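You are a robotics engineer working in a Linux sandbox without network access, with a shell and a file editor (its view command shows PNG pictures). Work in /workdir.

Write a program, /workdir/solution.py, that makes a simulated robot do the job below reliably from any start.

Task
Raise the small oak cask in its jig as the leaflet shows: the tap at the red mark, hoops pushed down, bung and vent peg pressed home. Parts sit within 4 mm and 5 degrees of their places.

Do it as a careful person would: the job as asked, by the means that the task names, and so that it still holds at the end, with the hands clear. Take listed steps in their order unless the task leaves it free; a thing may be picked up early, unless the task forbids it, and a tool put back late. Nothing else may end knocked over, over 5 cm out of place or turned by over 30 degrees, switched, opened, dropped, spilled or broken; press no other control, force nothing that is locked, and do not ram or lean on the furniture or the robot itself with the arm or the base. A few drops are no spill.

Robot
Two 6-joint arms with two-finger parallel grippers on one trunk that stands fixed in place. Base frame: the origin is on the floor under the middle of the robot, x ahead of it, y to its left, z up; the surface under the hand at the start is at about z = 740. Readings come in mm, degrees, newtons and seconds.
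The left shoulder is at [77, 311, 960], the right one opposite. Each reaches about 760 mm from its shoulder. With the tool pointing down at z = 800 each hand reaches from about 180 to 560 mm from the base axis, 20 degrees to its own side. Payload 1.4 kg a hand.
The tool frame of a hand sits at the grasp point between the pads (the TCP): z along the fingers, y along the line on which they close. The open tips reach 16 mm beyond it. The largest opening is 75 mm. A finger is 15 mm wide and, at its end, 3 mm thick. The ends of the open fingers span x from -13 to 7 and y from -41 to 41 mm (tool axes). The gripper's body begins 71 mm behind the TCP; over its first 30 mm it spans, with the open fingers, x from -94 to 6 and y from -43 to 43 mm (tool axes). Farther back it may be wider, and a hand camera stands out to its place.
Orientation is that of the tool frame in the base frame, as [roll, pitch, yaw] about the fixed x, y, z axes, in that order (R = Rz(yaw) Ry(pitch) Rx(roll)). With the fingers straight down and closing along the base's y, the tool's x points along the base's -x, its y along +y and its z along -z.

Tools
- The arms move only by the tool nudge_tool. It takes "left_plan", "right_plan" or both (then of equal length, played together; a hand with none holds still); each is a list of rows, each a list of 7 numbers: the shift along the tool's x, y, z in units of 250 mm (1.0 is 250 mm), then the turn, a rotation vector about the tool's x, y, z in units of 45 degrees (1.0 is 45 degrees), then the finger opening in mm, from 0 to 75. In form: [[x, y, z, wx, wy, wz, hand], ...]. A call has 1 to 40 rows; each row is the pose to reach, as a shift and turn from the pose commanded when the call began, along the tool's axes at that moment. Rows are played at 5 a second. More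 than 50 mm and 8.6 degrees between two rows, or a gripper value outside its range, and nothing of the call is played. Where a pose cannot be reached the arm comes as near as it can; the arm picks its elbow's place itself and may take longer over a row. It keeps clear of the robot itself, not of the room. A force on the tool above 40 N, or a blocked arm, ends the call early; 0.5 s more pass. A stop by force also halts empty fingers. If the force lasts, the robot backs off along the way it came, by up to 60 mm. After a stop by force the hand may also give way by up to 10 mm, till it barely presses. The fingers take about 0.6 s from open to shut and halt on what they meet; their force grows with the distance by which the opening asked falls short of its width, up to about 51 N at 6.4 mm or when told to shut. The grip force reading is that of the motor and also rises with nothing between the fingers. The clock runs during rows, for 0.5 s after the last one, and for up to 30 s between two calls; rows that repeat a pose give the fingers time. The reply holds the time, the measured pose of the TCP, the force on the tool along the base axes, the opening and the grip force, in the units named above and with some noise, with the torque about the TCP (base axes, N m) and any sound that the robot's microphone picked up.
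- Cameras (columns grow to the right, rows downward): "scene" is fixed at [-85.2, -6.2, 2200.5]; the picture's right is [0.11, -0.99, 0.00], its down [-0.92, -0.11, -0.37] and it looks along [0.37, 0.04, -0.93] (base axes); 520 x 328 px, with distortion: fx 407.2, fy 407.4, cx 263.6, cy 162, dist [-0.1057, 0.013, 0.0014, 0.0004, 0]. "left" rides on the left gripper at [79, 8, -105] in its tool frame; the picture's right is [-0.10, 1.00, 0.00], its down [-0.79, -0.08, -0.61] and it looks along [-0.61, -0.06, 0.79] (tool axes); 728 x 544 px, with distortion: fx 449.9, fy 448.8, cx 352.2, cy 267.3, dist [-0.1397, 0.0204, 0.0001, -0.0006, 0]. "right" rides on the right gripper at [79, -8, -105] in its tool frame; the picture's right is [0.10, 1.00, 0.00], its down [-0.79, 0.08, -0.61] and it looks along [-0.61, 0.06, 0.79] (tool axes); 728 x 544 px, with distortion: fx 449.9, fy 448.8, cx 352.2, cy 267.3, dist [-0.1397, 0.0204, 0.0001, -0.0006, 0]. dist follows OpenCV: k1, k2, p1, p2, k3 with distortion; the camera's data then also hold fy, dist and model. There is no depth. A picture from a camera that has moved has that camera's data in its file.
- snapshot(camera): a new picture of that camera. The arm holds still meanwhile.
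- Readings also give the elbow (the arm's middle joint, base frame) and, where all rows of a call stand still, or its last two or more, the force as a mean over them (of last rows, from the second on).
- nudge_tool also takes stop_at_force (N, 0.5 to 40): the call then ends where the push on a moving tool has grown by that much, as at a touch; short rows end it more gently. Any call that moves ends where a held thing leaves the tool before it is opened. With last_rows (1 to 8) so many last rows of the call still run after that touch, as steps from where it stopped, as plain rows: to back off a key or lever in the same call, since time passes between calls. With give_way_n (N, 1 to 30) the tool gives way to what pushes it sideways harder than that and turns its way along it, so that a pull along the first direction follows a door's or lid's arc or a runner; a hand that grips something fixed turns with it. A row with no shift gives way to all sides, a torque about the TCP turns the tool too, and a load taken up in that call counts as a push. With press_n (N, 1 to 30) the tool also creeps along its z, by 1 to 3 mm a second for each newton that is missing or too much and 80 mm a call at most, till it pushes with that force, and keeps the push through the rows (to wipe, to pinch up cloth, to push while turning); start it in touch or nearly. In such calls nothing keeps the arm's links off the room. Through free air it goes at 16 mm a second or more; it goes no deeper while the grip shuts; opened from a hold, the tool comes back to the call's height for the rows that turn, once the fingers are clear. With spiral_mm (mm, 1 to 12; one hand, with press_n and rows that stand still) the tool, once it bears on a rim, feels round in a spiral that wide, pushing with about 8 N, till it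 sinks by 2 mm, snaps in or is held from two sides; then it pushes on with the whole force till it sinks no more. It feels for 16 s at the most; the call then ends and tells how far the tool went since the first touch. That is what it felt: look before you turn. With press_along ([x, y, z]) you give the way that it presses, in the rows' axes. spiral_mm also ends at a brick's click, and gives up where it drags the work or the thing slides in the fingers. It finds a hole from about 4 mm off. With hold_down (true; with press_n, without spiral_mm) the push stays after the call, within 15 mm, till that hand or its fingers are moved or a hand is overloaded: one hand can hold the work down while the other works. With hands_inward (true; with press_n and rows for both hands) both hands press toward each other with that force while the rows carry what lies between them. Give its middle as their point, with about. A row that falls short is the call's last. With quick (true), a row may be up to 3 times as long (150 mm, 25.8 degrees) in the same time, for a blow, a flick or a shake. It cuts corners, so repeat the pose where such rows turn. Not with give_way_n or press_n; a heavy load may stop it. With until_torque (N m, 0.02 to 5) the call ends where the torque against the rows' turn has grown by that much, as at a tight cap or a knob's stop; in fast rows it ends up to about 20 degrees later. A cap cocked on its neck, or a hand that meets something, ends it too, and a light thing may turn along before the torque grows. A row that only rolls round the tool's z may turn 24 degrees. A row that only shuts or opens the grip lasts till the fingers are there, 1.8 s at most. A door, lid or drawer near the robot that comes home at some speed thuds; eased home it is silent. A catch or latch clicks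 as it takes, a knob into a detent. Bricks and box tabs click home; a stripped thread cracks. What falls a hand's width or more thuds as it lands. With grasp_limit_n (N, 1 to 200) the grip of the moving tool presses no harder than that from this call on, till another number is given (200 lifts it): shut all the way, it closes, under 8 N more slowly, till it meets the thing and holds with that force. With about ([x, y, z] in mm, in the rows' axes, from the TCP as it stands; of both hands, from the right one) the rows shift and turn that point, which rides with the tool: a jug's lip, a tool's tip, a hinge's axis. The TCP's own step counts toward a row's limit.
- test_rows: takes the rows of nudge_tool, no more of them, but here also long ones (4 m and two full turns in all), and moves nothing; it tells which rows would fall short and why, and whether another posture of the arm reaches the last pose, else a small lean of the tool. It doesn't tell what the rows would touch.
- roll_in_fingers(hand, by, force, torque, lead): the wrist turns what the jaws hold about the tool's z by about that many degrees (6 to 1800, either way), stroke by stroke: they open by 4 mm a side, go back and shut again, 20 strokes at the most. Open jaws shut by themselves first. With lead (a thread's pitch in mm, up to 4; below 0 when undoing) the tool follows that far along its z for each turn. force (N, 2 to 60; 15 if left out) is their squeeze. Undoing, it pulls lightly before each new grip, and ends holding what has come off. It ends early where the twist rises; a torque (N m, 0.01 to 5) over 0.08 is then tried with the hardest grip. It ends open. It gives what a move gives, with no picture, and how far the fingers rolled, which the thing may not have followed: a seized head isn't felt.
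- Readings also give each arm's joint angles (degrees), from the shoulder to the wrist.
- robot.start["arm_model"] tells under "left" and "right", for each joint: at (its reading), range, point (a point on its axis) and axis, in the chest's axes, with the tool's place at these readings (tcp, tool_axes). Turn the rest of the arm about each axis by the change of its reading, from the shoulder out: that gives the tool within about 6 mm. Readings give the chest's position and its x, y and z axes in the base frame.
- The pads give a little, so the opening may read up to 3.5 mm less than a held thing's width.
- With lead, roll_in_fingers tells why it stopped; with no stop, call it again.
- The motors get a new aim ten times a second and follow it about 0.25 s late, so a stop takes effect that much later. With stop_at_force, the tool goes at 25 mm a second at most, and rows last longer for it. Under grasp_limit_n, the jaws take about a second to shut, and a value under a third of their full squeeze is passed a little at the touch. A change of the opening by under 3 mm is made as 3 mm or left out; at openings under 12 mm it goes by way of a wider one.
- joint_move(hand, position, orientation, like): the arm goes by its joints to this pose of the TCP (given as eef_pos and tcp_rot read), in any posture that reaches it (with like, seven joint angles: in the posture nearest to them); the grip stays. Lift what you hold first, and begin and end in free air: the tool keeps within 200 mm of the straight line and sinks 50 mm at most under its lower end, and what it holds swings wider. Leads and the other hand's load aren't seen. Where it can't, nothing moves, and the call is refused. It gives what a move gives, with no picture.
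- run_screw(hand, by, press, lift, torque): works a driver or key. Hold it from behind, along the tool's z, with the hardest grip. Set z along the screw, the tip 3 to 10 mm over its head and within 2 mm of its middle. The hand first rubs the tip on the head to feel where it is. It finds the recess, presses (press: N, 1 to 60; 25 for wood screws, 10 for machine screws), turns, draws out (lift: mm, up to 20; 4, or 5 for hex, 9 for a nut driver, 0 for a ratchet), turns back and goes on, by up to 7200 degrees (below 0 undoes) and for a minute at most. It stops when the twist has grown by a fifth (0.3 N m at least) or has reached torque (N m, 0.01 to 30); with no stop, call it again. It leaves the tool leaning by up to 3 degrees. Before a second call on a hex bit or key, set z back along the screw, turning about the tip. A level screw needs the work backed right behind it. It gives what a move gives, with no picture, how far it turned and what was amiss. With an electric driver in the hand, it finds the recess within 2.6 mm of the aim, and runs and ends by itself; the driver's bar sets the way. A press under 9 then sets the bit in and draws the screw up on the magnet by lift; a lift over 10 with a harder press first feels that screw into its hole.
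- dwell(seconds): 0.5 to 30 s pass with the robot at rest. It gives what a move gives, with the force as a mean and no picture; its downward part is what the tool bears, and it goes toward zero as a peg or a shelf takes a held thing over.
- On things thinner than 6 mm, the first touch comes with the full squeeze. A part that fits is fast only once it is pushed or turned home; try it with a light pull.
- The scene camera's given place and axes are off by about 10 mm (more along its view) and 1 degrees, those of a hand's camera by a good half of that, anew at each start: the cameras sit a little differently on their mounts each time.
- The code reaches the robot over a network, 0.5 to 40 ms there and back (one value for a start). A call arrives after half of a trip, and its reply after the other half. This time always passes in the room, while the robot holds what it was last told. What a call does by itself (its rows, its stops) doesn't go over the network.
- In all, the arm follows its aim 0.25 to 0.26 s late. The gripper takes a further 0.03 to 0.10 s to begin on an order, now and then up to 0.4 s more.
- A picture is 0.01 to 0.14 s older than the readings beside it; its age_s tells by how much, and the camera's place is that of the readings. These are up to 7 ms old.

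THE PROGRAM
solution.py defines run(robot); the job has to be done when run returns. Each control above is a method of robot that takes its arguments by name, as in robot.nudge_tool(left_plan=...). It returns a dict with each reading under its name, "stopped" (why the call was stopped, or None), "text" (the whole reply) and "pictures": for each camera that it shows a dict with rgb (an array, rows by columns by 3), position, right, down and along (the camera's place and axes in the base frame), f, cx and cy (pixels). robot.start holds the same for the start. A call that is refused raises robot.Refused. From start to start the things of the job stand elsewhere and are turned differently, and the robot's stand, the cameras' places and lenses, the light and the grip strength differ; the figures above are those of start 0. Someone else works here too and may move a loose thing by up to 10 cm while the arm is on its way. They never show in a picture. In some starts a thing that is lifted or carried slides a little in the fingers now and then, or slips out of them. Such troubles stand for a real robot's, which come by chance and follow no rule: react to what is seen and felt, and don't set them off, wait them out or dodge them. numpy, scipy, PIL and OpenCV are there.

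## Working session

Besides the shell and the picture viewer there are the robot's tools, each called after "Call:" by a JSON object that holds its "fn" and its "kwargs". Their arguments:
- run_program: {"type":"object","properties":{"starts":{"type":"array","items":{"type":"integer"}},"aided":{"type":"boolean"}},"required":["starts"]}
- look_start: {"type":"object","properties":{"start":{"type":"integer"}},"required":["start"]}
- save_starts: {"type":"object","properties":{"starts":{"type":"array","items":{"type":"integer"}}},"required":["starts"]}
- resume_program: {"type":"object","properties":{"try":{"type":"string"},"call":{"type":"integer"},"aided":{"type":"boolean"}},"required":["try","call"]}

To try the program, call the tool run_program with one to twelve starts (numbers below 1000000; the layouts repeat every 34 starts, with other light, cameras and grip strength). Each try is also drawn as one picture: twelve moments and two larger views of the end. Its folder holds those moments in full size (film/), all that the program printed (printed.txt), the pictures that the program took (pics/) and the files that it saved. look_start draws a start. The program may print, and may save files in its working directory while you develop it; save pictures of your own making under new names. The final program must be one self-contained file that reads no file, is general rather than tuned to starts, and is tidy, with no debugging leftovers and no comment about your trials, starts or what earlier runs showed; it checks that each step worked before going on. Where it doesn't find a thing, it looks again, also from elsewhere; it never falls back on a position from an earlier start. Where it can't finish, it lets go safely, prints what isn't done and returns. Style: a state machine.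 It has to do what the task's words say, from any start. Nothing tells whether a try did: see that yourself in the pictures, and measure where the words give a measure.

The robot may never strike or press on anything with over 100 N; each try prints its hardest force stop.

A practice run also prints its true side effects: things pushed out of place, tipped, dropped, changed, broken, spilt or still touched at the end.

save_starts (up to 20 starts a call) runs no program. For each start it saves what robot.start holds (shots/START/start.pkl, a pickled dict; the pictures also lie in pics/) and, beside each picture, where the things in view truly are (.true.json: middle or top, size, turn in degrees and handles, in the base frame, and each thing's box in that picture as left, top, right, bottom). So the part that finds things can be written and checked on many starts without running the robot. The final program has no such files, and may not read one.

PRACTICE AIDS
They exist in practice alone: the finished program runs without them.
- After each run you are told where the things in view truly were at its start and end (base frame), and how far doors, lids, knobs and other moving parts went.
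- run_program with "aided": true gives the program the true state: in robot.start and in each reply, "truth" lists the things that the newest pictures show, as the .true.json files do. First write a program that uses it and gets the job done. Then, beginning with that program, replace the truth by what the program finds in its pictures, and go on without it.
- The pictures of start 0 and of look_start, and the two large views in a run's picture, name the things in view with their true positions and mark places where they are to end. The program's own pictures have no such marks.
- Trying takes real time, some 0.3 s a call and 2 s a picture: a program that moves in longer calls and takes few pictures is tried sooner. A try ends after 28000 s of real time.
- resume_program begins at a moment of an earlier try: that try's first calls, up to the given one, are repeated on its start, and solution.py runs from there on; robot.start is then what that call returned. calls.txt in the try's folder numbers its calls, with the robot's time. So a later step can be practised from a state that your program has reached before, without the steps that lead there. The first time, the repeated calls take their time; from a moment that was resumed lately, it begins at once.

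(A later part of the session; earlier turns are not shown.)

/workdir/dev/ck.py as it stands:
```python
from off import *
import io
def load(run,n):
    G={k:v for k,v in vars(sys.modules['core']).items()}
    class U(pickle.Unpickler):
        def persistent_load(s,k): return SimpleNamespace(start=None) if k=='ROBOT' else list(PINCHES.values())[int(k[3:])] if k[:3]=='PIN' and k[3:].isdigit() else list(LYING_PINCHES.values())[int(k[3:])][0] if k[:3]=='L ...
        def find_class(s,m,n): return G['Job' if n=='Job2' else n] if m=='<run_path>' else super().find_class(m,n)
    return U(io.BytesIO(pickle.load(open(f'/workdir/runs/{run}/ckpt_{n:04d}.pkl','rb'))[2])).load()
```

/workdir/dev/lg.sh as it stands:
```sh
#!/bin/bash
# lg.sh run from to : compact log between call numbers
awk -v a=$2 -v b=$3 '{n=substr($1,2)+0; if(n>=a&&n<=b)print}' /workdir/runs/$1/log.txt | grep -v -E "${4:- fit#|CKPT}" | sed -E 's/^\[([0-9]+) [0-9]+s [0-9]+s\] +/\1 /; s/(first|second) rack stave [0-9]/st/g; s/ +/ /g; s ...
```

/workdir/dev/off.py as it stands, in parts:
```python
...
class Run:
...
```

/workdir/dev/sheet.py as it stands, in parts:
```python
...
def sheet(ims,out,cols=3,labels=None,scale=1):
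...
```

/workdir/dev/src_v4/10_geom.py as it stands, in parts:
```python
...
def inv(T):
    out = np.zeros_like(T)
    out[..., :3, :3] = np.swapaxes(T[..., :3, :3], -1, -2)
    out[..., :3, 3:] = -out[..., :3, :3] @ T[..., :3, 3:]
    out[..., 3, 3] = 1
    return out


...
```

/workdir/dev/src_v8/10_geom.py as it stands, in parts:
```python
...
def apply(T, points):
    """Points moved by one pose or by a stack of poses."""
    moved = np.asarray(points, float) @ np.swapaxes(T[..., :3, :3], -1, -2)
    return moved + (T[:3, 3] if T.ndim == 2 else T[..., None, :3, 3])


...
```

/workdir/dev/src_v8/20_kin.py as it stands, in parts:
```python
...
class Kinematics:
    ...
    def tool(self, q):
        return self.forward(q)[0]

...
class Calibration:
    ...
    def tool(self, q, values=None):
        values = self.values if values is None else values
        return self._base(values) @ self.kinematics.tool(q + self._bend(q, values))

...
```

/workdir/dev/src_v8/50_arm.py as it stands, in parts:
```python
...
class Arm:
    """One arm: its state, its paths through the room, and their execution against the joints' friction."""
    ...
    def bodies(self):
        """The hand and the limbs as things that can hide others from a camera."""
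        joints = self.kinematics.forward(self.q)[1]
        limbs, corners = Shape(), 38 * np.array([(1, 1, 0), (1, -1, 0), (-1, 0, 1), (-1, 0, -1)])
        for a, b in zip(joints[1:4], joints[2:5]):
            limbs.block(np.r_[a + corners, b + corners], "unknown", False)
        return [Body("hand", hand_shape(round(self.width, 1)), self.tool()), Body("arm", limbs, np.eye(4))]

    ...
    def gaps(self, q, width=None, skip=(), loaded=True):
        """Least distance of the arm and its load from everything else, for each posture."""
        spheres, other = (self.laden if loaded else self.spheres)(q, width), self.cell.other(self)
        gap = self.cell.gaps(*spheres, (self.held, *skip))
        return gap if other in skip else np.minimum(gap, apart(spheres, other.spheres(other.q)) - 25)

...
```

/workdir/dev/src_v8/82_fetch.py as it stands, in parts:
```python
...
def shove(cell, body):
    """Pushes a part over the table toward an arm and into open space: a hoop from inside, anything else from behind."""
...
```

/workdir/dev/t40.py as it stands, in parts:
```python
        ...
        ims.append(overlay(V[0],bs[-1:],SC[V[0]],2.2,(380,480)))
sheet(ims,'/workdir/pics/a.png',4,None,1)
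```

```bash
cd /workdir/dev; ./lg.sh 050_start38 55 100 "CKPT" 210; ./lg.sh 050_start38 200 282 " fit#|CKPT" 170
```

```text
61 STATE fetch first iron hoop left pinch lean 35 from None slot None
64 fit#47 locate ['064_left'] first iron hoop 0.97/0.82/64 [0.6 -1.2 1.8 0.1 -0.3 -0.3]
64 locate first iron hoop 0.97/0.82/64
67 fit#48 locate ['067_left'] first iron hoop 0.95/0.81/67 [0.1 -0.4 0.7 -0.1 0.1 -0.1]
67 locate first iron hoop 0.95/0.81/67
70 reached first iron hoop left lean 35 skew 0 err [1.2 0.3 -1.6]
71 shut 2.30
73 picked first iron hoop left w 2.30 q [-1.9 60.1 49.6 39.6 14.9 25.1]
76 fit#49 align ['076_left'] jig 0.91/0.67/45 [-0.6 1. -1.6 0.3 0.2 0.]
76 fit#50 locate ['076_left'] jig 0.94/0.72/43 first iron hoop 0.96/0.15/66 [-2.4 -0. -2.6 -0.6 0. 0.5] [-0. 0.1 0.1 0. 0. 0.]
76 locate first iron hoop 0.96/0.15/66 [1.2 0.4 49.1] [-0.6 -0.7] -20.10
79 steer [1.7 -1.9 1.5]
81 fit#51 align ['081_left'] jig 0.94/0.72/48 [-0. -0.8 -0.4 -0.2 -0.1 -0.2]
81 fit#52 locate ['081_left'] jig 0.95/0.72/49 first iron hoop 0.94/0.25/66 [0. 0. 0.1 -0.1 -0. 0.1] [0. -0. -0. -0. -0. -0.]
81 locate first iron hoop 0.94/0.25/66 [0.9 -3.4 32.9] [-0.5 0.4] -20.30
84 steer [-0.2 0.4 -0.3]
85 bear [-0. -0. -2.5] -> [0.2 -1. 14.2] [0.2 0.3] -19.90 w 2.30
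91 fit#53 align ['091_left'] jig 0.95/0.84/66 [-0.1 -0.3 -0.6 0.3 0.3 -0.]
91 fit#54 locate ['091_left'] jig 0.95/0.82/66 first iron hoop 0.90/0.49/33 [-0. 0.9 -0.4 0.3 0.4 0.] [-0. 0. 0. 0. -0. 0.]
91 fit#55 locate ['091_left'] jig 0.95/0.83/66 first iron hoop 0.90/0.52/33 [-0.1 0.9 -0.4 0.3 0.4 0.] [-0. 0. 0. 0. 0. 0.]
91 locate first iron hoop 0.90/0.49/33 [0.3 0.8 14.6] [0.3 -0.4] -20.00
92 DONE first iron hoop jig ('iron hoop', array([-4., 6., 0.]), -142.0, 0) ----------
92 STATE arrange
96 fit#56 align ['096_left'] [0. 0. 0. 0. 0. 0.]
97 REPLY nudge_tool stopped in row 40 (left hand): the arm was blocked; the commanded pose is now the measured one []
97 TROUBLE arrange 2 Trouble('the left arm was stopped in row 40 (left hand): the arm was blocked; the commanded pose is now the measured one')
97 STATE recover
98 STATE search
200 watch from [-71.2 86.1 195.4]
202 recognise True 5 10 [727.5 180.9 750.9] tilt 0.56 z [-0. -0. 1.] x [-0.2 1. 0.] ('cask bottom', array([-5., 8., 0.]), -76.0, 0)
203 DONE bottom None ('cask bottom', array([-5., 8., 0.]), -76.0, 0) ----------
203 STATE arrange
206 locate bottom 0.81/0.83/41
209 locate bottom 0.83/0.84/51
212 reached bottom left lean 50 skew 50 err [1.9 -2.8 3.6]
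213 shut 17.20
217 locate bottom 0.84/0.80/35
218 DONE bottom None ('cask bottom', array([-5., 7., -3.]), -30.0, 0) ----------
218 STATE fetch bottom left pinch lean 50 from None slot None
221 locate bottom 0.79/0.78/36
224 locate bottom 0.83/0.78/37
225 reached bottom left lean 50 skew 0 err [0.6 -0.5 0.6]
226 shut 15.20
228 picked bottom left w 15.20 q [-5.1 74.6 28.8 31.4 18.6 18.]
230 locate bottom 0.91/0.80/40
233 locate bottom 0.86/0.71/35 [-1.8 0.4 54.4] [0.6 -3.4] 89.40
235 steer [-1.1 0.4 -0.3]
237 locate bottom 0.88/0.75/33 [-0.3 0.2 45.7] [0.5 -0.1] 90.70
239 steer [-0. -0.2 0.8]
240 bear [-0. -0. -2.5] -> [-0.4 0.1 28.7] [0.2 0.1] 90.20 w 14.80
246 locate bottom 0.90/0.87/24 [0. 0. 29.2] [0. -0.3] 90.50
247 DONE bottom jig ('cask bottom', array([-4., 6., 0.]), -90.0, 0) ----------
247 STATE fetch st left pinch 0 lean 40 from None slot 0
250 locate st 0.81/0.70/19
253 locate st 0.85/0.69/24
256 reached st left lean 40 skew 0 err [1.1 -1. -1.]
257 shut 7.80
259 picked st left w 7.80 q [-34.6 47.5 40.7 68.7 32.1 55.2]
262 watch from [-239.2 -77.7 85.9]
266 locate st 0.87/0.70/113 0 [8.7 -0.4 31.7] [-0. -0.7 -0.3]
268 steer [1.5 1.1 -1.3]
270 locate st 0.87/0.00/79 0 [7.6 0.5 25.5] [0.1 -0. 0.]
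271 bear [0. 0. -1.2] -> 0 [10. -3.6 13.] [-0.6 -0.8 0.] w 7.80
272 bear [0. 0. -1.2] -> 0 [7.3 -3.6 7.8] [-0.5 -0.3 0.2] w 7.80
273 bear [0.1 0. -1.] -> 0 [3.1 -2.9 1.3] [-0.4 -0.7 -0.2] w 7.80
274 bear [0.1 0. -1.] -> 0 [1.8 -2.3 0.9] [-0.1 -0.5 0.1] w 7.80
275 bear [0. 0. -0.9] -> 0 [0.8 -1.1 0.7] [-0.2 -0.2 -0.] w 7.80
281 locate st 0.53/0.32/73 0 [-0.1 3.4 -0.5] [-1.1 -0.6 -0.2]
281 STATE inspect
```

View /workdir/runs/050_start38/film.png

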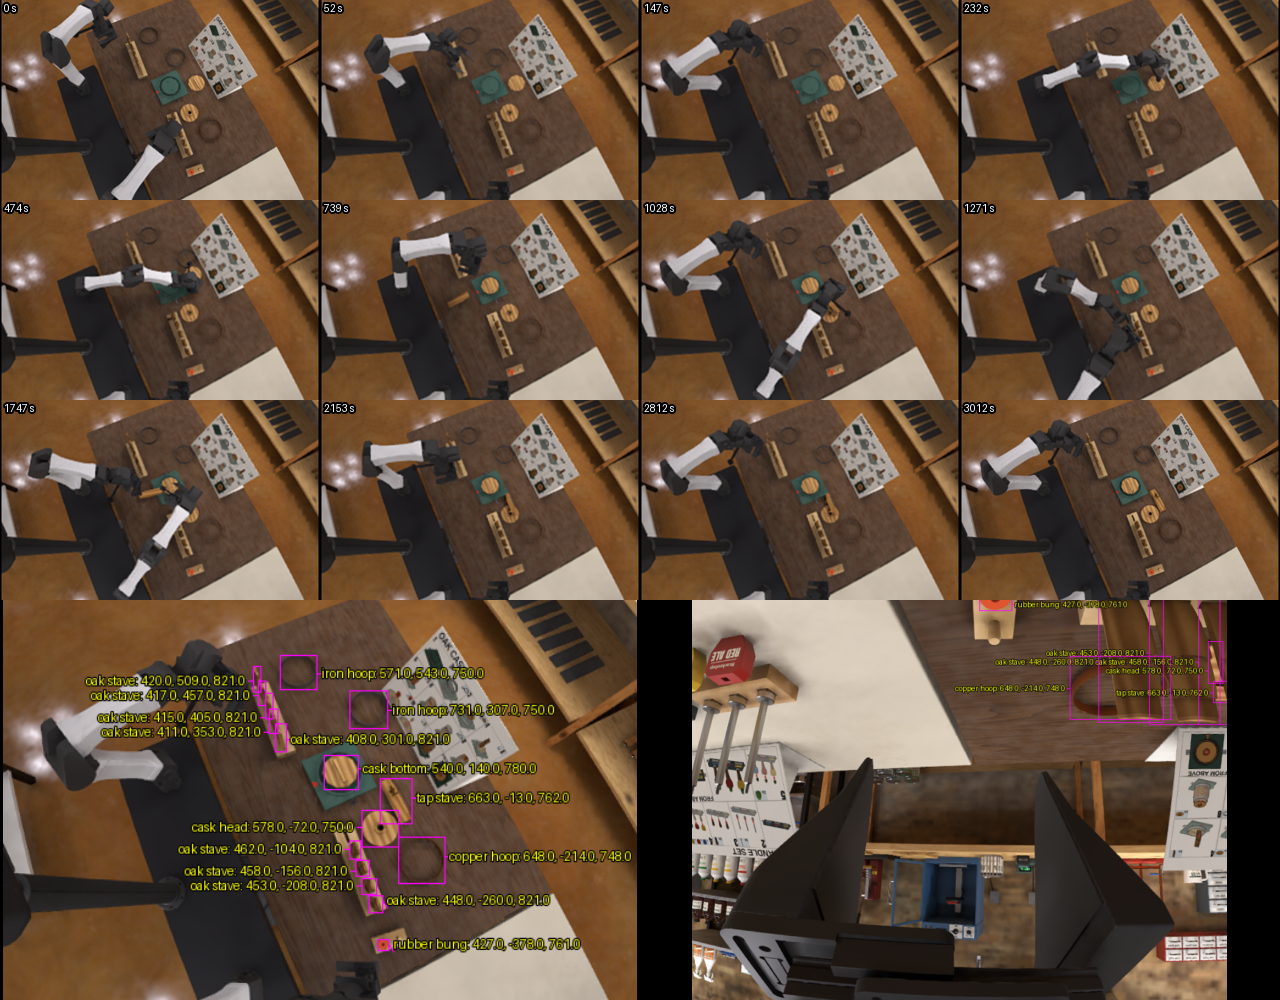

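```bash
cd /workdir/dev; sed -n 92,104p ../runs/050_start38/calls.txt | cut -c1-200; cat > pv.py <<'E'
from off import *
r=Run(sys.argv[1]); ims=[]
for n in map(int,sys.argv[2:]):
    k=min(range(len(r.snaps)),key=lambda i:abs(r.snaps[i]-n)); im=gam(cv2.imread(r.files[k]),0.75); im=np.ascontiguousarray(cv2.resize(im,None,fx=0.6,fy=0.6,interpolation=cv2.INTER_AREA))
    cv2.putText(im,'%d %s'%(r.snaps[k],os.path.basename(r.files[k])),(4,16),0,0.5,(0,255,255),1,cv2.LINE_AA); ims.append(im)
sheet(ims,'/workdir/pics/a.png',3,None,1)
E
python pv.py 050_start38 91 96 102 106 110 117
```

```text
92 210.1 s dwell
93 219.7 s nudge_tool
94 222.2 s nudge_tool
95 223.3 s dwell
96 223.3 s snapshot
97 232.4 s nudge_tool
98 233.5 s nudge_tool
99 234.7 s nudge_tool
100 243.3 s nudge_tool
101 245.5 s nudge_tool
102 252.9 s nudge_tool
103 253.9 s dwell
104 254.0 s snapshot
```

View /workdir/pics/a.png

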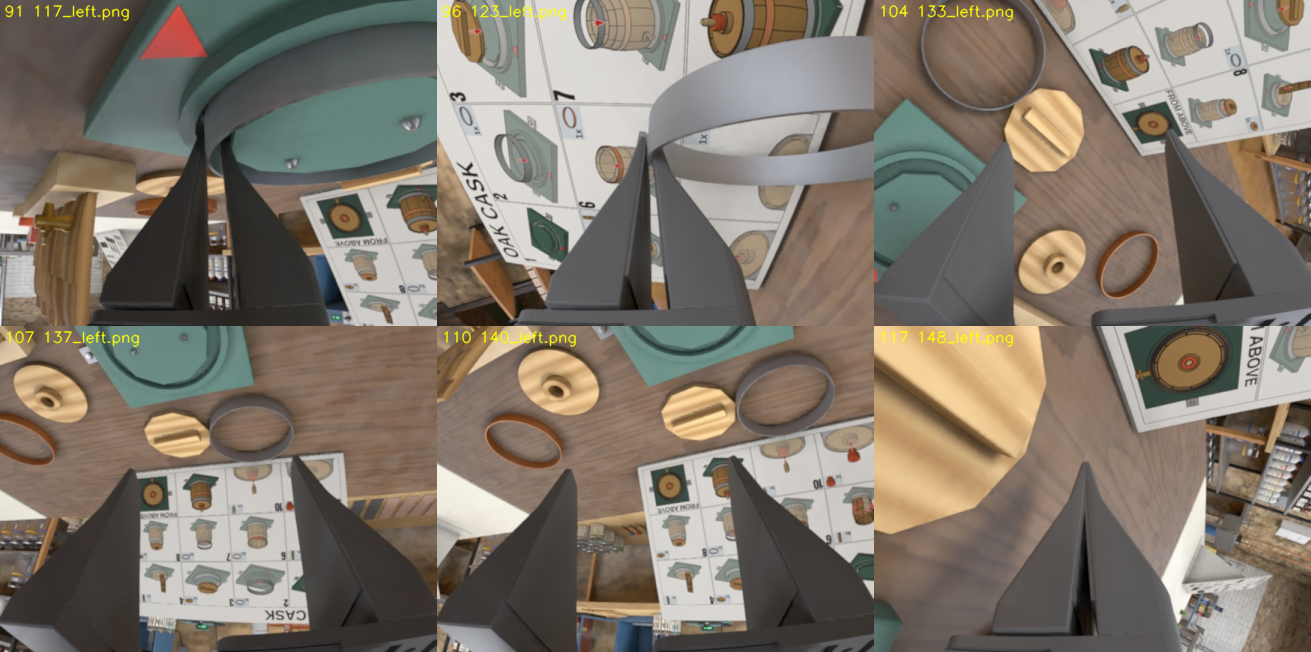

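```bash
cd /workdir/dev; cat > t46.py <<'E'
from off import *
from ck import load
r=Run('050_start38'); job=load('050_start38',92); c=job.cell; a=c.arms['left']; J=c.bodies['jig'].pose
print('tip now',apply(inv(J)@a.tool(),[0,0,15.8]),a.q,a.width,a.opening, 'gap',a.gaps(a.q[None]))
for e in r.log:
    if e[0]=='ease' and 84<=e[1]<=99: print(e[1],'from',apply(inv(J)@a.tool(e[3]),[0,0,15.8]),'aim',apply(inv(J)@a.tool(e[4]),[0,0,15.8]),'got',apply(inv(J)@a.tool(e[5]),[0,0,15.8]))
import fake
P=[]
Arm.play=lambda s,Q:(P.append(Q),(_ for _ in ()).throw(KeyError()))
try: shove(c,c.bodies['bottom'])
except KeyError: pass
for q in P[0][:14]: print(apply(inv(J)@a.tool(q),[0,0,15.8]),a.gaps(q[None]))
E
python t46.py
```

```text
tip now [-44.09 -41.67  24.95] [-21.31  40.24  88.87  19.78  15.24  24.84] 7.8 11.0 gap [-0.81]
84 from [-48.25 -43.31  34.2 ] aim [-46.86 -43.78  35.77] got [-46.77 -43.48  35.4 ]
85 from [-46.77 -43.48  35.4 ] aim [-46.92 -43.72  22.77] got [-46.68 -44.72  23.38]
86 from [-46.68 -44.72  23.38] aim [-46.68 -44.72  23.38] got [-45.95 -43.73  24.21]
88 from [-44.55 -42.64  23.99] aim [-44.48 -42.71  38.99] got [-44.31 -41.49  24.76]
[-39.29 -41.72  30.3 ] [-1.67]
[-31.7  -41.24  36.31] [4.16]
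[-24.19 -40.64  42.48] [10.16]
[-20.47 -40.3   45.62] [13.21]
[-14.92 -41.05  47.71] [15.32]
[ -9.36 -41.82  49.86] [17.5]
[ -3.8  -42.6   52.07] [19.7]
[  5.51 -43.92  55.91] [23.34]
[ 14.85 -45.25  59.94] [25.43]
[ 24.22 -46.58  64.17] [25.06]
[ 35.52 -48.14  69.51] [29.25]
[ 46.87 -49.64  75.17] [34.64]
[ 62.08 -51.49  83.22] [42.79]
[ 79.24 -53.28  93.  ] [55.86]
```

```bash
cd /workdir/dev; cat src/20_kin.py | sed -n 1,144p
```

```text
# ---------------------------------------------------------------- arm models

class Kinematics:
    """One arm as its readings see it. Joints: base, shoulder, elbow, wrist pitch, wrist yaw, roll."""

    def __init__(self, start, hand):
        model = start["arm_model"][hand]
        real = [0, 1, 3, 4, 5, 6]
        point = np.array(model["point"])[real] + start["chest position"]
        axis = unit(np.array(model["axis"])[real])
        tool = pose(np.array(model["tool_axes"]).T, np.add(model["tcp"], start["chest position"]))
        wrist = point[5] + axis[5] * ((point[4] - point[5]) @ axis[5])
        self.base = np.r_[point[0, :2], point[1, 2]]
        self.offset = norm(point[1] - self.base)
        self.links = norm(np.diff([point[1], point[2], point[3], wrist], axis=0))
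        self.wrist = apply(inv(tool), wrist)
        self.limits = np.array([[-170.0, 170.0]] * 6)
        q = self.solve(tool)[0]
        sense = np.sign((self.forward(q)[2] * axis).sum(1))[:, None]
        travel = np.array(model["range"])[real] - np.array(model["at"])[real, None]
        self.limits = np.sort(q[:, None] + sense * travel, axis=1)

    def forward(self, q):
        """Tool pose, and a point and an axis for each joint; q may hold many postures."""
        q = np.asarray(q, float)
        T = shift(*self.base) @ turn(2, q[..., 0])
        frames = [T]
        for k, step in enumerate([(self.offset, 0, 0), (0, 0, self.links[0]), (0, 0, self.links[1])]):
            T = T @ shift(*step) @ turn(1, q[..., k + 1])
            frames.append(T)
        T = T @ shift(0, 0, self.links[2]) @ turn(0, q[..., 4])
        frames += [T, T]
        points = np.stack([F[..., :3, 3] for F in frames], -2)
        axes = np.stack([F[..., :3, k] for F, k in zip(frames, (2, 1, 1, 1, 0, 2))], -2)
        return T @ turn(2, q[..., 5]) @ shift(*-self.wrist), points, axes

    def tool(self, q):
        return self.forward(q)[0]

    def jacobian(self, q):
        """Tool velocity (mm) and turn (rad) for one radian of each joint."""
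        T, points, axes = self.forward(q)
        return np.r_[np.cross(axes, T[:3, 3] - points).T, axes.T]

    def solve(self, T):
        """Joint angles for tool poses, and how many degrees they keep from the nearest limit."""
        d = T[..., :3, :3] @ self.wrist + T[..., :3, 3] - self.base
        base = heading(d)
        R = turn(2, -base) @ T
        pitch = np.degrees(np.arctan2(R[..., 0, 2], R[..., 2, 2])) % 360
        yaw = -np.degrees(np.arcsin(np.clip(R[..., 1, 2], -1, 1)))
        roll = np.degrees(np.arctan2(R[..., 1, 0], R[..., 1, 1]))
        upper, fore, hand = self.links
        out = norm(d[..., :2]) - self.offset - hand * np.sin(np.radians(pitch))
        up = d[..., 2] - hand * np.cos(np.radians(pitch))
        cosine = (out ** 2 + up ** 2 - upper ** 2 - fore ** 2) / (2 * upper * fore)
        elbow = np.arccos(np.clip(cosine, -1, 1))
        shoulder = np.arctan2(out, up) - np.arctan2(fore * np.sin(elbow), upper + fore * np.cos(elbow))
        shoulder, elbow = np.degrees(shoulder), np.degrees(elbow)
        q = np.stack([base, shoulder, elbow, pitch - shoulder - elbow, yaw, roll], -1)
        room = np.minimum(self.room(q), np.where(cosine < 1, elbow - 12, -12 - 100 * (cosine - 1)))
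        return q, room

    def room(self, q):
        return np.minimum(q - self.limits[:, 0], self.limits[:, 1] - q).min(-1)


def nominal_mount(hand):
    """The hand camera's place in the tool frame as it is meant to be."""
    side = 1 if hand == "left" else -1
    axes = np.c_[[-0.0975 * side, 0.9952, 0], [-0.7873, -0.0771 * side, -0.6122], [-0.6093, -0.0597 * side, 0.7907]]
    return pose(Rotation.from_matrix(axes).as_matrix(), [79.2, 7.8 * side, -105.0])


class Calibration:
    """Where the tool and its camera truly are for given readings.

    The unknowns are joint offsets, the camera's mount, the arm's base and the sag of four joints
    under the weight of the hand. They are found from sightings of the fingers and of the jig.
    """

    MOST_PITCH = 95.0
    MEAN = np.r_[np.zeros(18), 0.0, 0.0, 0.45, 0.3]
    SIGMA = np.r_[1, 1.5, 1.5, 1.5, 1.5, 2, 3.3, 3.3, 6.5, 0.33, 0.33, 0.33, 6, 6, 6, 1.2, 1.2, 1.2, 0.25, 0.25, 0.4, 0.4]

    def __init__(self, kinematics, hand):
        self.kinematics, self.nominal = kinematics, nominal_mount(hand)
        self.values, self.sightings, self.mounts = self.MEAN.copy(), [], []
        self.covariance = np.diag(self.SIGMA ** 2)

    def mount(self, values=None):
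        return self.nominal @ twist((self.values if values is None else values)[..., 6:12])

    def _base(self, values):
        return shift(*self.kinematics.base) @ twist(values[..., 12:18]) @ shift(*-self.kinematics.base)

    def _bend(self, q, values):
        T, points, axes = self.kinematics.forward(q)
        mass = T[..., :3, :3] @ [-40.0, 0.0, -120.0] + T[..., :3, 3]
        torque = -0.011 * np.cross(axes, mass[..., None, :] - points)[..., 2]
        zero = 0 * values[..., :1]
        return values[..., :6] + torque * np.concatenate([zero, values[..., 18:], zero], -1)

    def tool(self, q, values=None):
        values = self.values if values is None else values
        return self._base(values) @ self.kinematics.tool(q + self._bend(q, values))

    def solve(self, T):
        """Readings at which the tool is at T, and how many degrees they keep from the nearest limit."""
        true, room = self.kinematics.solve(inv(self._base(self.values)) @ T)
        q = true - self._bend(true - self._bend(true, self.values), self.values)
        return q, np.min([self.kinematics.room(q), room + 4, q[..., 2] - 12, self.MOST_PITCH - q[..., 3]], 0)

    def doubt(self, q):
        """One sigma of the camera's pose at q, in the camera's frame."""
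        trials = self.values + np.linalg.cholesky(self.covariance).T
        return np.sqrt((untwist(inv(self.tool(q) @ self.mount()) @ self.tool(q, trials) @ self.mount(trials)) ** 2).sum(0))

    def update(self, jig, jig_sigma):
        """Refits the unknowns, with the jig free to move on the table by jig_sigma; returns the jig's pose."""
        sigma = np.r_[self.SIGMA, jig_sigma]
        state = np.r_[(self.values - self.MEAN) / self.SIGMA, 0, 0, 0]
        for _ in range(6):
            trials = (state + np.r_[np.zeros((1, 25)), 1e-4 * np.eye(25)]) * sigma
            values = trials[:, :22] + self.MEAN
            jigs = jig @ shift(trials[:, 22], trials[:, 23], 0) @ turn(2, trials[:, 24])
            errors = [(untwist(inv(seen) @ self.mount(values)), weight) for seen, weight in self.mounts]
            errors += [(untwist(inv(jigs @ seen) @ self.tool(q, values) @ self.mount(values)), weight)
                       for q, seen, weight in self.sightings]
            errors = [error @ weight for error, weight in errors]
            errors = np.hstack([np.zeros((26, 0))] + [error / (1 + (error[0] ** 2).sum() / 20) ** 0.5 for error in errors])
            J = (errors[1:] - errors[0]).T * 1e4
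            covariance = inv(J.T @ J + np.eye(25))
            state = state - covariance @ (J.T @ errors[0] + state)
        self.values = self.MEAN + state[:22] * self.SIGMA
        self.covariance = covariance[:22, :22] * np.outer(self.SIGMA, self.SIGMA)
        x, y, yaw = state[22:] * jig_sigma
        return jig @ shift(x, y, 0) @ turn(2, yaw)


def weight_of(covariance, floor):
    return np.linalg.cholesky(inv(covariance + np.diag(np.square(floor))))
```

```bash
cd /workdir/dev; wc -l src/*; cat src/10_geom.py src/20_kin.py
```

```text
   116 src/10_geom.py
   144 src/20_kin.py
   159 src/30_shape.py
    23 src/35_parts.py
    51 src/36_parts.py
   300 src/40_sight.py
   312 src/50_arm.py
   178 src/60_cell.py
   122 src/65_find.py
    65 src/67_survey.py
   205 src/70_grasp.py
   124 src/75_plan.py
   253 src/80_handle.py
    88 src/82_fetch.py
   108 src/85_steps.py
   226 src/87_top.py
   106 src/89_search.py
   176 src/90_job.py
  2756 total
"""Raises the oak cask in its jig.

Lengths are mm and angles degrees unless a name says otherwise; poses are 4x4 matrices.
The file has five layers: geometry, arm models, shapes and vision, motion, and the job's state machine.
"""
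import itertools
from contextlib import contextmanager, suppress
from functools import lru_cache
from types import SimpleNamespace

import cv2
import numpy as np
from numpy.linalg import inv
from scipy import ndimage
from scipy.sparse.csgraph import dijkstra
from scipy.spatial import ConvexHull
from scipy.spatial.distance import cdist
from scipy.spatial.transform import Rotation

HANDS = ("left", "right")
TABLE = 740.0
UP = np.array([0.0, 0.0, 1.0])


class Trouble(Exception):
    """A step did not go as intended; the state machine decides what to do about it."""


# ---------------------------------------------------------------- geometry

def norm(v):
    return np.linalg.norm(v, axis=-1)


def unit(v):
    v = np.asarray(v, float)
    return v / np.maximum(norm(v), 1e-12)[..., None]


def off_table(points):
    return (np.abs(points[..., :2] - [510, 80]) > [370, 580]).any(-1)


def wrap(angle, period=360.0):
    return (angle + period / 2) % period - period / 2


def shift(x, y, z):
    x, y, z = np.broadcast_arrays(x, y, z)
    T = np.zeros(x.shape + (4, 4)) + np.eye(4)
    T[..., 0, 3], T[..., 1, 3], T[..., 2, 3] = x, y, z
    return T


def turn(axis, angle):
    """Rotation about the x, y or z axis (0, 1, 2); the angle may be an array."""
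    angle = np.radians(angle)
    i, j = (axis + 1) % 3, (axis + 2) % 3
    T = np.zeros(np.shape(angle) + (4, 4)) + np.eye(4)
    T[..., i, i] = T[..., j, j] = np.cos(angle)
    T[..., j, i] = np.sin(angle)
    T[..., i, j] = -np.sin(angle)
    return T


def pose(R, p):
    T = np.eye(4)
    T[:3, :3], T[:3, 3] = R, p
    return T


def apply(T, points):
    """Points moved by one pose or by a stack of poses."""
    moved = np.asarray(points, float) @ np.swapaxes(T[..., :3, :3], -1, -2)
    return moved + (T[:3, 3] if T.ndim == 2 else T[..., None, :3, 3])


def twist(x):
    """Pose from a shift and a rotation vector (six numbers, or rows of six)."""
    x = np.asarray(x, float)
    T = shift(x[..., 0], x[..., 1], x[..., 2])
    T[..., :3, :3] = Rotation.from_rotvec(np.radians(x[..., 3:])).as_matrix()
    return T


def untwist(T):
    return np.concatenate([T[..., :3, 3], np.degrees(Rotation.from_matrix(T[..., :3, :3]).as_rotvec())], -1)


def between(A, B, steps):
    """Poses on the straight way from A (left out) to B."""
    return A @ twist(np.arange(1, steps + 1)[:, None] / steps * untwist(inv(A) @ B))


def heading(v):
    return np.degrees(np.arctan2(v[..., 1], v[..., 0]))


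def tilt(T):
    return np.degrees(np.arccos(np.clip(T[..., 2, 2], -1, 1)))


def on_table(x, y, yaw=0.0, z=0.0):
    return shift(x, y, TABLE + z) @ turn(2, yaw)


def ring(radius, z, count, phase=0.0):
    a = np.radians(phase) + np.arange(count) * 2 * np.pi / count
    return np.c_[radius * np.cos(a), radius * np.sin(a), np.full(count, float(z))]


def grid(*axes):
    return [g.ravel() for g in np.meshgrid(*[np.asarray(a, float) for a in axes], indexing="ij")]


DOWN = turn(1, 180.0)


# ---------------------------------------------------------------- arm models

class Kinematics:
    """One arm as its readings see it. Joints: base, shoulder, elbow, wrist pitch, wrist yaw, roll."""

    def __init__(self, start, hand):
        model = start["arm_model"][hand]
        real = [0, 1, 3, 4, 5, 6]
        point = np.array(model["point"])[real] + start["chest position"]
        axis = unit(np.array(model["axis"])[real])
        tool = pose(np.array(model["tool_axes"]).T, np.add(model["tcp"], start["chest position"]))
        wrist = point[5] + axis[5] * ((point[4] - point[5]) @ axis[5])
        self.base = np.r_[point[0, :2], point[1, 2]]
        self.offset = norm(point[1] - self.base)
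        self.links = norm(np.diff([point[1], point[2], point[3], wrist], axis=0))
        self.wrist = apply(inv(tool), wrist)
        self.limits = np.array([[-170.0, 170.0]] * 6)
        q = self.solve(tool)[0]
        sense = np.sign((self.forward(q)[2] * axis).sum(1))[:, None]
        travel = np.array(model["range"])[real] - np.array(model["at"])[real, None]
        self.limits = np.sort(q[:, None] + sense * travel, axis=1)

    def forward(self, q):
        """Tool pose, and a point and an axis for each joint; q may hold many postures."""
        q = np.asarray(q, float)
        T = shift(*self.base) @ turn(2, q[..., 0])
        frames = [T]
        for k, step in enumerate([(self.offset, 0, 0), (0, 0, self.links[0]), (0, 0, self.links[1])]):
            T = T @ shift(*step) @ turn(1, q[..., k + 1])
            frames.append(T)
        T = T @ shift(0, 0, self.links[2]) @ turn(0, q[..., 4])
        frames += [T, T]
        points = np.stack([F[..., :3, 3] for F in frames], -2)
        axes = np.stack([F[..., :3, k] for F, k in zip(frames, (2, 1, 1, 1, 0, 2))], -2)
        return T @ turn(2, q[..., 5]) @ shift(*-self.wrist), points, axes

    def tool(self, q):
        return self.forward(q)[0]

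    def jacobian(self, q):
        """Tool velocity (mm) and turn (rad) for one radian of each joint."""
        T, points, axes = self.forward(q)
        return np.r_[np.cross(axes, T[:3, 3] - points).T, axes.T]

    def solve(self, T):
        """Joint angles for tool poses, and how many degrees they keep from the nearest limit."""
        d = T[..., :3, :3] @ self.wrist + T[..., :3, 3] - self.base
        base = heading(d)
        R = turn(2, -base) @ T
        pitch = np.degrees(np.arctan2(R[..., 0, 2], R[..., 2, 2])) % 360
        yaw = -np.degrees(np.arcsin(np.clip(R[..., 1, 2], -1, 1)))
        roll = np.degrees(np.arctan2(R[..., 1, 0], R[..., 1, 1]))
        upper, fore, hand = self.links
        out = norm(d[..., :2]) - self.offset - hand * np.sin(np.radians(pitch))
        up = d[..., 2] - hand * np.cos(np.radians(pitch))
        cosine = (out ** 2 + up ** 2 - upper ** 2 - fore ** 2) / (2 * upper * fore)
        elbow = np.arccos(np.clip(cosine, -1, 1))
        shoulder = np.arctan2(out, up) - np.arctan2(fore * np.sin(elbow), upper + fore * np.cos(elbow))
        shoulder, elbow = np.degrees(shoulder), np.degrees(elbow)
        q = np.stack([base, shoulder, elbow, pitch - shoulder - elbow, yaw, roll], -1)
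        room = np.minimum(self.room(q), np.where(cosine < 1, elbow - 12, -12 - 100 * (cosine - 1)))
        return q, room

    def room(self, q):
        return np.minimum(q - self.limits[:, 0], self.limits[:, 1] - q).min(-1)


def nominal_mount(hand):
    """The hand camera's place in the tool frame as it is meant to be."""
    side = 1 if hand == "left" else -1
    axes = np.c_[[-0.0975 * side, 0.9952, 0], [-0.7873, -0.0771 * side, -0.6122], [-0.6093, -0.0597 * side, 0.7907]]
    return pose(Rotation.from_matrix(axes).as_matrix(), [79.2, 7.8 * side, -105.0])


class Calibration:
    """Where the tool and its camera truly are for given readings.

    The unknowns are joint offsets, the camera's mount, the arm's base and the sag of four joints
    under the weight of the hand. They are found from sightings of the fingers and of the jig.
    """

    MOST_PITCH = 95.0
    MEAN = np.r_[np.zeros(18), 0.0, 0.0, 0.45, 0.3]
    SIGMA = np.r_[1, 1.5, 1.5, 1.5, 1.5, 2, 3.3, 3.3, 6.5, 0.33, 0.33, 0.33, 6, 6, 6, 1.2, 1.2, 1.2, 0.25, 0.25, 0.4, 0.4]

    def __init__(self, kinematics, hand):
        self.kinematics, self.nominal = kinematics, nominal_mount(hand)
        self.values, self.sightings, self.mounts = self.MEAN.copy(), [], []
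        self.covariance = np.diag(self.SIGMA ** 2)

    def mount(self, values=None):
        return self.nominal @ twist((self.values if values is None else values)[..., 6:12])

    def _base(self, values):
        return shift(*self.kinematics.base) @ twist(values[..., 12:18]) @ shift(*-self.kinematics.base)

    def _bend(self, q, values):
        T, points, axes = self.kinematics.forward(q)
        mass = T[..., :3, :3] @ [-40.0, 0.0, -120.0] + T[..., :3, 3]
        torque = -0.011 * np.cross(axes, mass[..., None, :] - points)[..., 2]
        zero = 0 * values[..., :1]
        return values[..., :6] + torque * np.concatenate([zero, values[..., 18:], zero], -1)

    def tool(self, q, values=None):
        values = self.values if values is None else values
        return self._base(values) @ self.kinematics.tool(q + self._bend(q, values))

    def solve(self, T):
        """Readings at which the tool is at T, and how many degrees they keep from the nearest limit."""
        true, room = self.kinematics.solve(inv(self._base(self.values)) @ T)
        q = true - self._bend(true - self._bend(true, self.values), self.values)
        return q, np.min([self.kinematics.room(q), room + 4, q[..., 2] - 12, self.MOST_PITCH - q[..., 3]], 0)

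    def doubt(self, q):
        """One sigma of the camera's pose at q, in the camera's frame."""
        trials = self.values + np.linalg.cholesky(self.covariance).T
        return np.sqrt((untwist(inv(self.tool(q) @ self.mount()) @ self.tool(q, trials) @ self.mount(trials)) ** 2).sum(0))

    def update(self, jig, jig_sigma):
        """Refits the unknowns, with the jig free to move on the table by jig_sigma; returns the jig's pose."""
        sigma = np.r_[self.SIGMA, jig_sigma]
        state = np.r_[(self.values - self.MEAN) / self.SIGMA, 0, 0, 0]
        for _ in range(6):
            trials = (state + np.r_[np.zeros((1, 25)), 1e-4 * np.eye(25)]) * sigma
            values = trials[:, :22] + self.MEAN
            jigs = jig @ shift(trials[:, 22], trials[:, 23], 0) @ turn(2, trials[:, 24])
            errors = [(untwist(inv(seen) @ self.mount(values)), weight) for seen, weight in self.mounts]
            errors += [(untwist(inv(jigs @ seen) @ self.tool(q, values) @ self.mount(values)), weight)
                       for q, seen, weight in self.sightings]
            errors = [error @ weight for error, weight in errors]
            errors = np.hstack([np.zeros((26, 0))] + [error / (1 + (error[0] ** 2).sum() / 20) ** 0.5 for error in errors])
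            J = (errors[1:] - errors[0]).T * 1e4
            covariance = inv(J.T @ J + np.eye(25))
            state = state - covariance @ (J.T @ errors[0] + state)
        self.values = self.MEAN + state[:22] * self.SIGMA
        self.covariance = covariance[:22, :22] * np.outer(self.SIGMA, self.SIGMA)
        x, y, yaw = state[22:] * jig_sigma
        return jig @ shift(x, y, 0) @ turn(2, yaw)


def weight_of(covariance, floor):
    return np.linalg.cholesky(inv(covariance + np.diag(np.square(floor))))
```

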